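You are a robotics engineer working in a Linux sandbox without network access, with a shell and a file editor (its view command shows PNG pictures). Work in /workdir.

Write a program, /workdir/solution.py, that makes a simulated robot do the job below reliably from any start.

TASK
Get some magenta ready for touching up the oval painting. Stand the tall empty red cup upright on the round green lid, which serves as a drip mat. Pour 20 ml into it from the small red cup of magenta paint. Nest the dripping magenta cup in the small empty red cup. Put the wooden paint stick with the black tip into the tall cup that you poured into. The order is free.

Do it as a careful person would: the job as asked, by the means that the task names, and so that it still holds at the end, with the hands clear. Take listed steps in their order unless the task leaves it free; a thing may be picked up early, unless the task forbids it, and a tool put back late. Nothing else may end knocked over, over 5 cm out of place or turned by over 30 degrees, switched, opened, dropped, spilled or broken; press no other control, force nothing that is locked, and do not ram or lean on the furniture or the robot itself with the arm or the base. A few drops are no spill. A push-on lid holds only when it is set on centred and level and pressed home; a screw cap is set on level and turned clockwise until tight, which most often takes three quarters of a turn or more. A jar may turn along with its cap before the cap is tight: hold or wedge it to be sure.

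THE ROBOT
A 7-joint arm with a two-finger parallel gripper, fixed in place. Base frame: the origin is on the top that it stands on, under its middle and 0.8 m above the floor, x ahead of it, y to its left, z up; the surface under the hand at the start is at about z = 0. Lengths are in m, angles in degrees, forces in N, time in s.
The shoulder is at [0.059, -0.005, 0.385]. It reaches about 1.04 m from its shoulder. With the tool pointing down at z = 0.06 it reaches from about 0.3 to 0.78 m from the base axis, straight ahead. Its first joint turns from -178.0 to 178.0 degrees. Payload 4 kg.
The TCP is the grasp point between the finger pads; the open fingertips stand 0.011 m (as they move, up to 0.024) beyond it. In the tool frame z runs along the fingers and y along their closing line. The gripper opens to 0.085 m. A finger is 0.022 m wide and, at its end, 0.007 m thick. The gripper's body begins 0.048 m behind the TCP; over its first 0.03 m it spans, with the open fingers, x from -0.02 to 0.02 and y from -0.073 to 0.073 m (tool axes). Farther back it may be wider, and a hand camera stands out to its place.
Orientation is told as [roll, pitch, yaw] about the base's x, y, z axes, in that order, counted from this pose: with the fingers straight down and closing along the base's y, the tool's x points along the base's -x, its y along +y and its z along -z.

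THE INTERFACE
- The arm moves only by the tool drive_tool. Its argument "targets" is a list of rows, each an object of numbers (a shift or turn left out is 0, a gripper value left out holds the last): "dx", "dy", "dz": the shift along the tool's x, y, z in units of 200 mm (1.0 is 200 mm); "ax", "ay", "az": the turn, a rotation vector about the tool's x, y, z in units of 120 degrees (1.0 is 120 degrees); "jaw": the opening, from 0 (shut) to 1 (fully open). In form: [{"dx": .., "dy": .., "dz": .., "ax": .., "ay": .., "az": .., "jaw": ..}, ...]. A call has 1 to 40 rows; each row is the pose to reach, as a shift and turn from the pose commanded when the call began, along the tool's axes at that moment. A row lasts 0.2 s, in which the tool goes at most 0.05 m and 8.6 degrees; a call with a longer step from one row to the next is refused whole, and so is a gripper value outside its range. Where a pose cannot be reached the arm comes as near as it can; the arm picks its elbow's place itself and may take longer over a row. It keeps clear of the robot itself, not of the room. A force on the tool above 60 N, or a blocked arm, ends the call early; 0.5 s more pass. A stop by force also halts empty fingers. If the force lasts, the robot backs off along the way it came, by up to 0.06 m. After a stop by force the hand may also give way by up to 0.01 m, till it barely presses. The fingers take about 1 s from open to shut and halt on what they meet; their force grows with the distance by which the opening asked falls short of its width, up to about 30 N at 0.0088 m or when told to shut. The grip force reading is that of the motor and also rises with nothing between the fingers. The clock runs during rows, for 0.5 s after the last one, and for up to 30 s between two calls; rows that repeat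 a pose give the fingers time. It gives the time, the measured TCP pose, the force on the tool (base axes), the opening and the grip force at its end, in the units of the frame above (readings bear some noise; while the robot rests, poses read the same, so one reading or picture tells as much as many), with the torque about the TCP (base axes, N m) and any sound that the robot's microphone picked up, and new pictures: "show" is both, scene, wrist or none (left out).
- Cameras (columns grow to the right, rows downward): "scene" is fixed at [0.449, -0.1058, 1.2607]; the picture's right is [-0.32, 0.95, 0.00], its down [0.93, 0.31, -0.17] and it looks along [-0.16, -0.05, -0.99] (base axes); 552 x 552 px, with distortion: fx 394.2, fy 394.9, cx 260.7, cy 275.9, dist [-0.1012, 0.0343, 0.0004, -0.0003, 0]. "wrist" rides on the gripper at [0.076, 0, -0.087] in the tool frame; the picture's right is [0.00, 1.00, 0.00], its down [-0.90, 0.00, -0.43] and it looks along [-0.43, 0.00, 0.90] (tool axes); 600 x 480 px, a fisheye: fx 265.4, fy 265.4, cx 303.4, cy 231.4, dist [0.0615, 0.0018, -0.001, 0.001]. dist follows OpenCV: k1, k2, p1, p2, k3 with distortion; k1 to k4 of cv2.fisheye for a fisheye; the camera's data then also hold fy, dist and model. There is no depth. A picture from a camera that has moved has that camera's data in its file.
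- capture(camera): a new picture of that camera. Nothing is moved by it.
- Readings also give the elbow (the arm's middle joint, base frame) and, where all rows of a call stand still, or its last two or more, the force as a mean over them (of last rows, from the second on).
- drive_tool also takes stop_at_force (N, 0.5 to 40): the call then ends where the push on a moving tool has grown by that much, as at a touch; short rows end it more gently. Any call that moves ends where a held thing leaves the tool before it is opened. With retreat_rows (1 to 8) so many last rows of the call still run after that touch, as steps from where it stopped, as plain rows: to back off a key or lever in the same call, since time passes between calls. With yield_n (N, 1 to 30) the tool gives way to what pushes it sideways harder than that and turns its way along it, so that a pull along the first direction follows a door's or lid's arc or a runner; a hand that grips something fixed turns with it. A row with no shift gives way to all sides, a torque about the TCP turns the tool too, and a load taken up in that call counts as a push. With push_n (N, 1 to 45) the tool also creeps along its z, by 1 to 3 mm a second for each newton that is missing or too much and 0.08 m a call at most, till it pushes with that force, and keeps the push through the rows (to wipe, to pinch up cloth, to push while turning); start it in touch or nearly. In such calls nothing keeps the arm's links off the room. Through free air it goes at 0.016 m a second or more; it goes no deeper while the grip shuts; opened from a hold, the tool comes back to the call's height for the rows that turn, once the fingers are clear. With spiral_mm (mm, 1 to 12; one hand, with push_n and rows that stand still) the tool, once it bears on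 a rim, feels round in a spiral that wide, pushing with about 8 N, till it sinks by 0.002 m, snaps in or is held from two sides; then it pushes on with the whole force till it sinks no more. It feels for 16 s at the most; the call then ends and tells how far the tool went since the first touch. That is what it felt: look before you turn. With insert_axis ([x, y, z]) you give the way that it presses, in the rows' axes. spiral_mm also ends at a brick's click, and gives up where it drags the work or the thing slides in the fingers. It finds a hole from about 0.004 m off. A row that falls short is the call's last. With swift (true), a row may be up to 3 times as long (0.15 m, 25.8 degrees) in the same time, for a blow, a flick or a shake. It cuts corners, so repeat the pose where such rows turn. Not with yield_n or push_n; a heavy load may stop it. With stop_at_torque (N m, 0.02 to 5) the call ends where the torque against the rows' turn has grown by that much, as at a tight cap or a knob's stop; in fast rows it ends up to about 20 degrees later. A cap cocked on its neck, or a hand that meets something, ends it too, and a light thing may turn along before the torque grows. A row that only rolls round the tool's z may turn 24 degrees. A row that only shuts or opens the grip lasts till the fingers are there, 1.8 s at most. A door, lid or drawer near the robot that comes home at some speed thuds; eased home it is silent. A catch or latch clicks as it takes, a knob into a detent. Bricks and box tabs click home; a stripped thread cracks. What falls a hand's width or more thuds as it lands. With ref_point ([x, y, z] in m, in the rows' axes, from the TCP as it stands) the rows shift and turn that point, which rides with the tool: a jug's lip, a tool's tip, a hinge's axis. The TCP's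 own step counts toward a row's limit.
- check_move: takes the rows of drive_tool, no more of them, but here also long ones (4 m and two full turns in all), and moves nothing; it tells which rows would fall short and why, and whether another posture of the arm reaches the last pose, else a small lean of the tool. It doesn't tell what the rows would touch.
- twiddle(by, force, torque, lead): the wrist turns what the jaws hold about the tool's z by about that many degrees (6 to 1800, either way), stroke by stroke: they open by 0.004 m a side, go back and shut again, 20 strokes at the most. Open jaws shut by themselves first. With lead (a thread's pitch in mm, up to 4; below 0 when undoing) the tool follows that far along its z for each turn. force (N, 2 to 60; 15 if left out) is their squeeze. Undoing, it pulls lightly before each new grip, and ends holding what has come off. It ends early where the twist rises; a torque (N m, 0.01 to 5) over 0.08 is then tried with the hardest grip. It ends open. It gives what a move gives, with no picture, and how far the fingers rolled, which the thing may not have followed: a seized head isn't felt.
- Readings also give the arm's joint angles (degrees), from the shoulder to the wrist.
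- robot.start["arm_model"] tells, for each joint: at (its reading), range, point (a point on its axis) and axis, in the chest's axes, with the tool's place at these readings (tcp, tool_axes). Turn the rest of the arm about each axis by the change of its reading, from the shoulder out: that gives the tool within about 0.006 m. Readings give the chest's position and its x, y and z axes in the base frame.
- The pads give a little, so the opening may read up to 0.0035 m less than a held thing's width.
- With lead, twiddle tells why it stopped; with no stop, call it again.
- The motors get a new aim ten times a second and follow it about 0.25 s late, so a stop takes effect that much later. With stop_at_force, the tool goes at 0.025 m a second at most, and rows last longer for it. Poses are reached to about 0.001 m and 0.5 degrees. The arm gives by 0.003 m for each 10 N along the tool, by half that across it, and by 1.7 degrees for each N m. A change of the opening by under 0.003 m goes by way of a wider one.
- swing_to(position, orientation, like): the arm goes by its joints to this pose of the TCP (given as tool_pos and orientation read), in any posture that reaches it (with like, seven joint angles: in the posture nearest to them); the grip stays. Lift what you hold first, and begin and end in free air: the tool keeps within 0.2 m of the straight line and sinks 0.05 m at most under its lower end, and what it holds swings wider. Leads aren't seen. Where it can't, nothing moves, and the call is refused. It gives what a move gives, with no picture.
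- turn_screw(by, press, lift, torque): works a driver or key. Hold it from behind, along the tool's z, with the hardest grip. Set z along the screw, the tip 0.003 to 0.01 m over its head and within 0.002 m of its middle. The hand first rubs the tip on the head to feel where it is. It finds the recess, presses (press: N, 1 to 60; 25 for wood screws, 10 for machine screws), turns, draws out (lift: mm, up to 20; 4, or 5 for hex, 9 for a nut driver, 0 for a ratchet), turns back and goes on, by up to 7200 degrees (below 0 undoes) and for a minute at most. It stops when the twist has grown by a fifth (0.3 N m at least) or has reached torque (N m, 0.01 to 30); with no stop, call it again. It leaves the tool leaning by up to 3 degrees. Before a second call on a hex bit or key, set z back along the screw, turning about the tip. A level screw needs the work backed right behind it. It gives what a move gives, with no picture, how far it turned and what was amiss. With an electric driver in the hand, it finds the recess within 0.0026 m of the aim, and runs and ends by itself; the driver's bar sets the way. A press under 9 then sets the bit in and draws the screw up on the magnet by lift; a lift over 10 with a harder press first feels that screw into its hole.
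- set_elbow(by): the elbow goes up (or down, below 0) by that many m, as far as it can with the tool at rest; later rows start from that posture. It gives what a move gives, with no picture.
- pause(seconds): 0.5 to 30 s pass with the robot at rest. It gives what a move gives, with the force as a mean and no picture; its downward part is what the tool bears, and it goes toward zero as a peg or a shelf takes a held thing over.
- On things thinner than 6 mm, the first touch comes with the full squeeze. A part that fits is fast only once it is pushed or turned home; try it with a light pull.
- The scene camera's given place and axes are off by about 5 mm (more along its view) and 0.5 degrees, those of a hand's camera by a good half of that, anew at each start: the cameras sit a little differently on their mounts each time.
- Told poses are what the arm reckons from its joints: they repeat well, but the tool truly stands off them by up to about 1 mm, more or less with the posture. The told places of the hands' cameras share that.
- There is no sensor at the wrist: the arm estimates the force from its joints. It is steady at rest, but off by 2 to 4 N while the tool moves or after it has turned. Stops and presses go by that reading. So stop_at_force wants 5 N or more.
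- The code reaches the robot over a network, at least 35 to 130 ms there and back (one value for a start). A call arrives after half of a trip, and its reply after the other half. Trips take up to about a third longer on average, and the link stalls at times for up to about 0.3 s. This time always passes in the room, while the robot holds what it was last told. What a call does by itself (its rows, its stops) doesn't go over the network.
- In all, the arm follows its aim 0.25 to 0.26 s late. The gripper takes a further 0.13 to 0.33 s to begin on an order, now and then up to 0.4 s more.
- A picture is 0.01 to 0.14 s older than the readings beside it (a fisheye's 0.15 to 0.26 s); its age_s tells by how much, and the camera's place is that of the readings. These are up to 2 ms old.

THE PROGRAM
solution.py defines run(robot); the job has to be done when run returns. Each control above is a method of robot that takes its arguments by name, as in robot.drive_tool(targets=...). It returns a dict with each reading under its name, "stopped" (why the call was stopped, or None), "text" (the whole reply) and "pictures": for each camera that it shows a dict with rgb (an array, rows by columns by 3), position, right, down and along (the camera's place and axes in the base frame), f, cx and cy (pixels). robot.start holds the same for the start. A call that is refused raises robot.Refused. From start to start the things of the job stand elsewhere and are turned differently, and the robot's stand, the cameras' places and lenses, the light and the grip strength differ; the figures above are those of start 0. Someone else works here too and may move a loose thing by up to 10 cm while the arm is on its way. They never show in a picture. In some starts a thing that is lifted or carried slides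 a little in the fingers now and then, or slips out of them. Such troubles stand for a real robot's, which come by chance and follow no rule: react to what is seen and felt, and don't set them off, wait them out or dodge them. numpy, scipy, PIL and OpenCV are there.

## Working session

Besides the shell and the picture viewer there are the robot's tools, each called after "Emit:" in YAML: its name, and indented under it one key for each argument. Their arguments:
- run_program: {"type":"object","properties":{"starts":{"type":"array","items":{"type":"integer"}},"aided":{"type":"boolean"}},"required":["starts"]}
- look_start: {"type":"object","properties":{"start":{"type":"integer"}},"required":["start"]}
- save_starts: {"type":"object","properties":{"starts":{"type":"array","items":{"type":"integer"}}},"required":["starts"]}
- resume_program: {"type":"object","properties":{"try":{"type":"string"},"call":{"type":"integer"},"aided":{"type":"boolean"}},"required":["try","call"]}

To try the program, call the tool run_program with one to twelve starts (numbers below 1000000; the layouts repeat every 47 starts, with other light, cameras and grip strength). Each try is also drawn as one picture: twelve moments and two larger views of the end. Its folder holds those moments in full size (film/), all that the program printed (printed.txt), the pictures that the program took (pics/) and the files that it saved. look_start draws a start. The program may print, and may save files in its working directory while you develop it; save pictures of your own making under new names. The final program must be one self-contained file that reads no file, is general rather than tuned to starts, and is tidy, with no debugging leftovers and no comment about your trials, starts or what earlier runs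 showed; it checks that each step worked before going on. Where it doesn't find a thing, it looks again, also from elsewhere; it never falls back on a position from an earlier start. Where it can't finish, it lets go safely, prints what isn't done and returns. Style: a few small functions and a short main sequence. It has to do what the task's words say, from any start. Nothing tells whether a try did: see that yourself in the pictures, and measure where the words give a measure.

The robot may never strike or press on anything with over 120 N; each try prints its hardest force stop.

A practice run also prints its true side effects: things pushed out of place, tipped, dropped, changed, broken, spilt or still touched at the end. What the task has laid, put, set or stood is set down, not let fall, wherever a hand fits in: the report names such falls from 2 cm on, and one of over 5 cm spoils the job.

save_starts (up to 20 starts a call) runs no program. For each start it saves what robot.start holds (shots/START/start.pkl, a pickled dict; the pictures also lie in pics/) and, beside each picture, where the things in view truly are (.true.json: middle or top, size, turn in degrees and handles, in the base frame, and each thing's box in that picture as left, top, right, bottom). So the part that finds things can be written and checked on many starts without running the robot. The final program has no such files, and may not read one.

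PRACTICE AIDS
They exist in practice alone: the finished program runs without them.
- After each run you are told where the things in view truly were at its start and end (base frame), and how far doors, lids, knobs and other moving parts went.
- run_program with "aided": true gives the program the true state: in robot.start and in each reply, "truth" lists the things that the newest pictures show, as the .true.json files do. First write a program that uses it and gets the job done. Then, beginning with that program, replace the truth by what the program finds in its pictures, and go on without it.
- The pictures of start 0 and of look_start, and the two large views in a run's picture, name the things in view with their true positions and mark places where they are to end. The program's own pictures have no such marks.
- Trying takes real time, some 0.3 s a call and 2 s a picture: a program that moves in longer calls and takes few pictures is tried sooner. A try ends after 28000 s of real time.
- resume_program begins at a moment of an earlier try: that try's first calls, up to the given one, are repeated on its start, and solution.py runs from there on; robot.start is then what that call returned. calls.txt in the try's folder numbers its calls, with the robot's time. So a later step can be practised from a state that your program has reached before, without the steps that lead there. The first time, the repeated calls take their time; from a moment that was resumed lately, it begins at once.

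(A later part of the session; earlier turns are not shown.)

View /workdir/v/m.jpg

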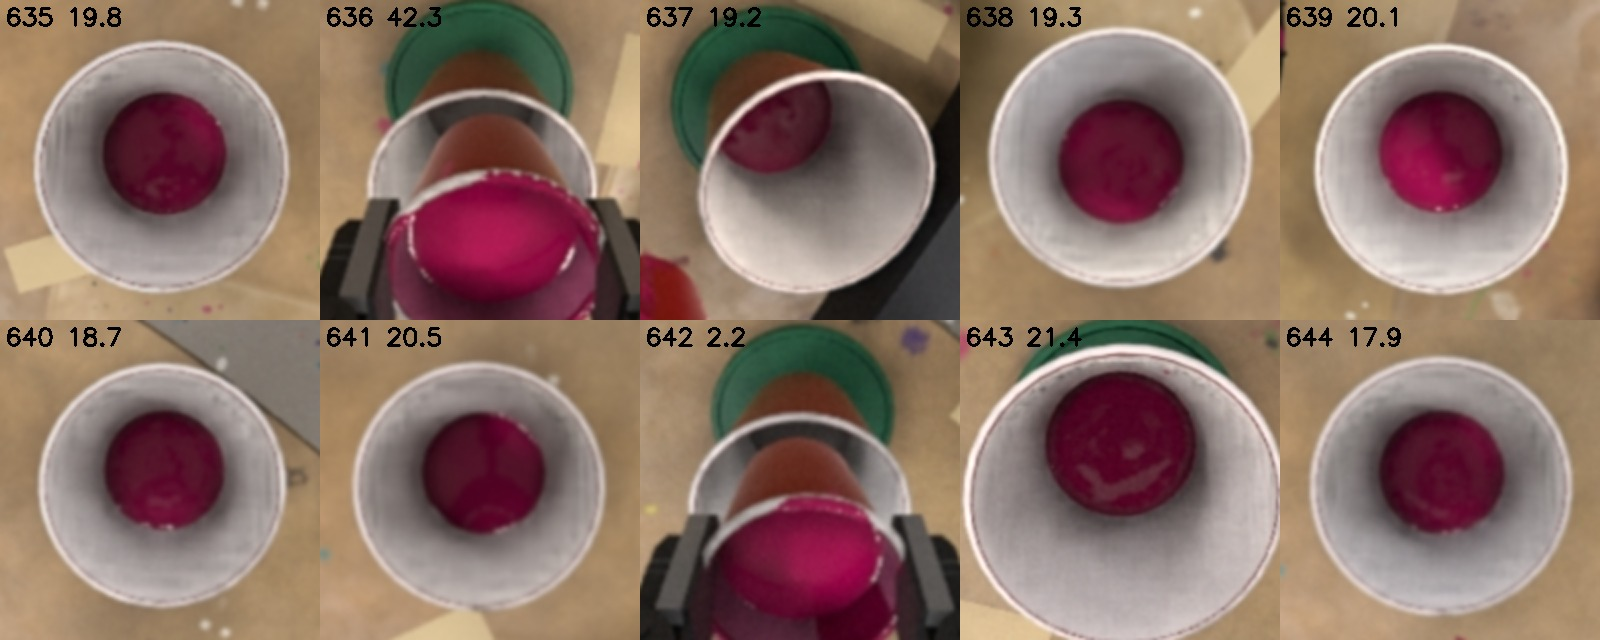

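View /workdir/runs/069_start635/film.png

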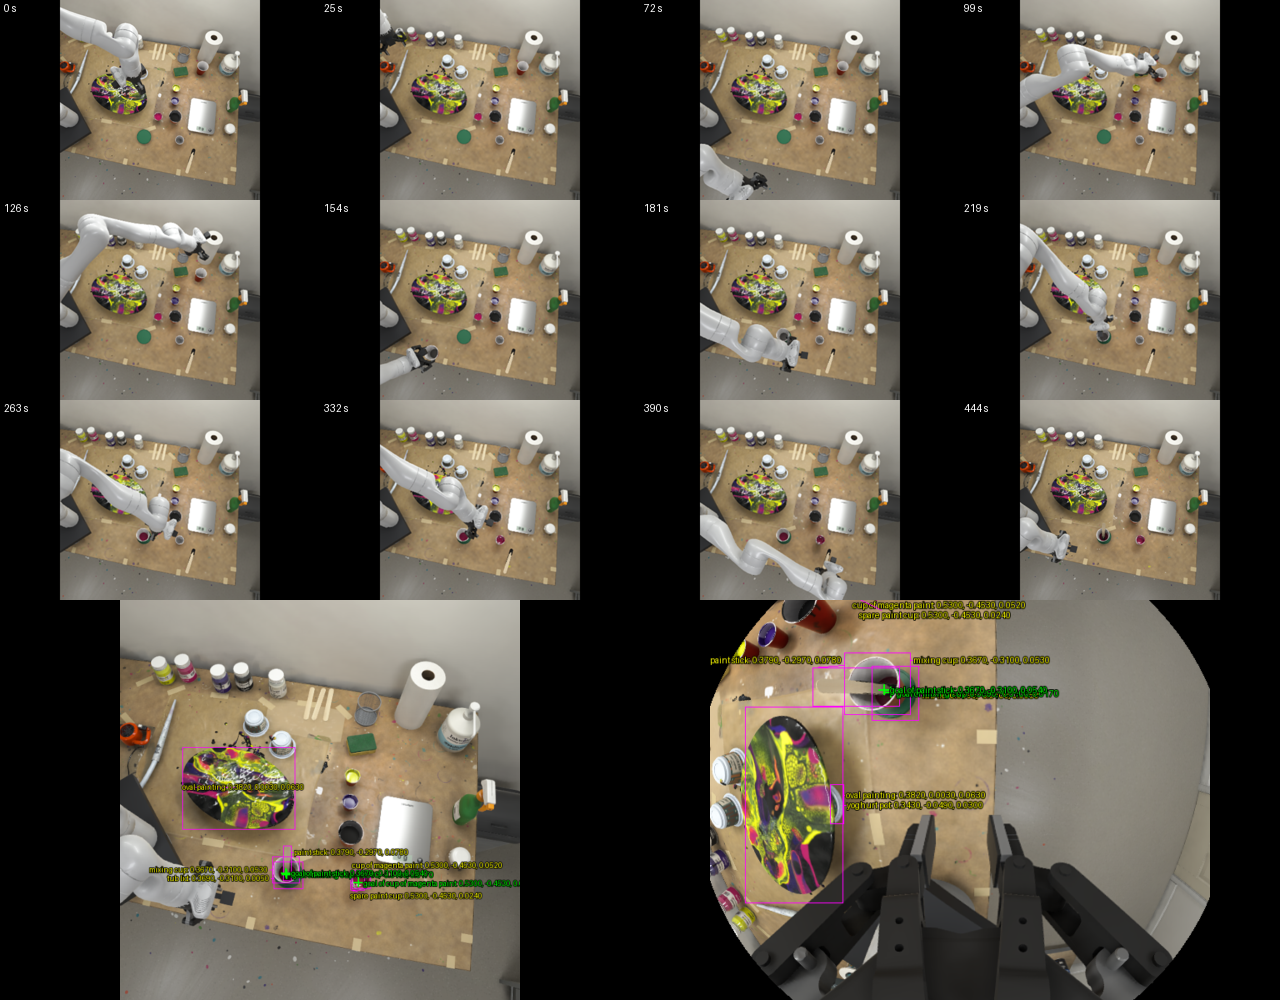

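View /workdir/runs/069_start639/film.png

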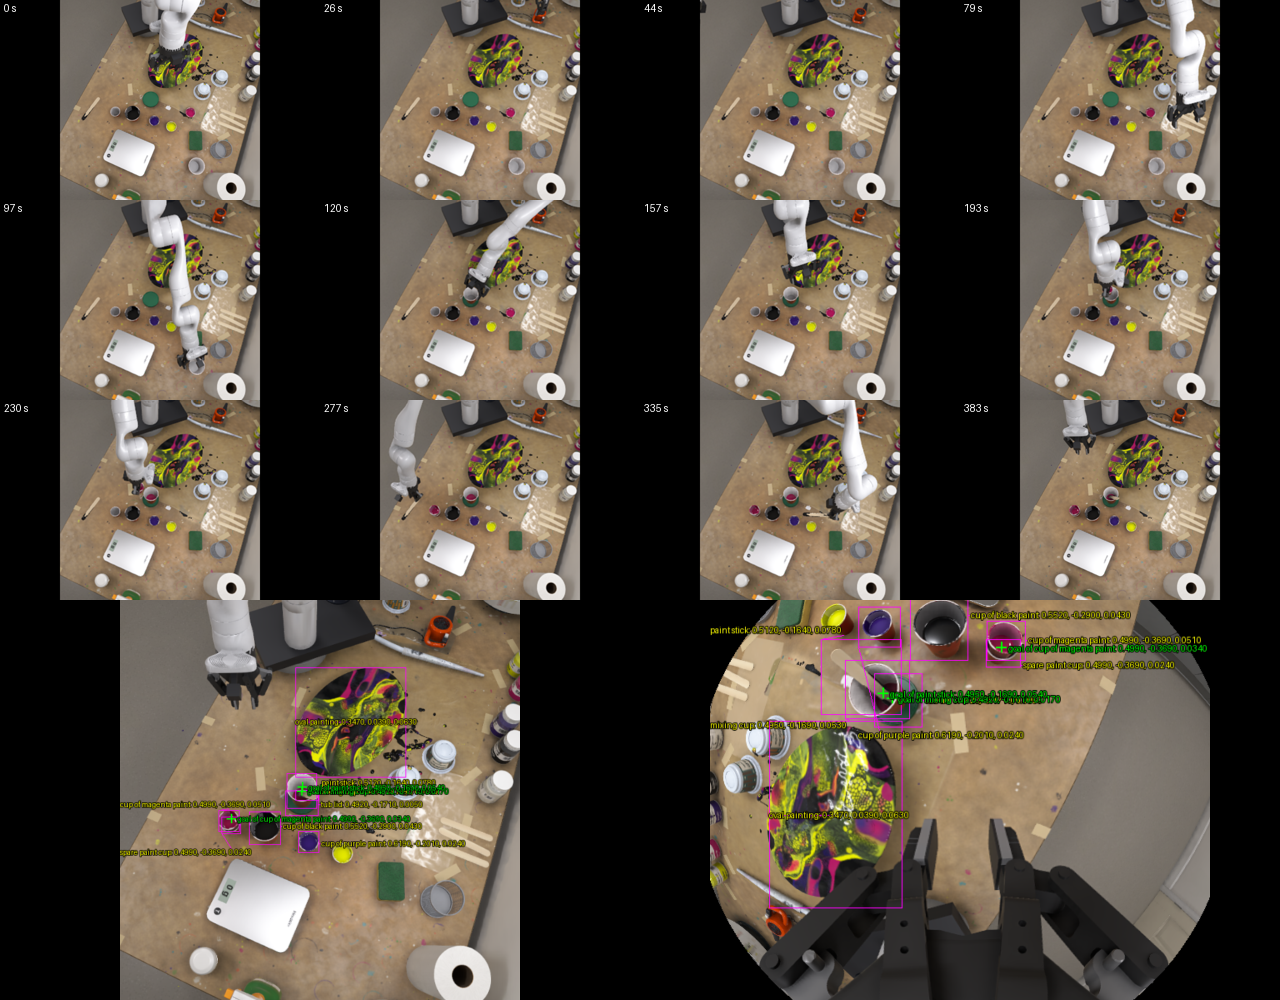

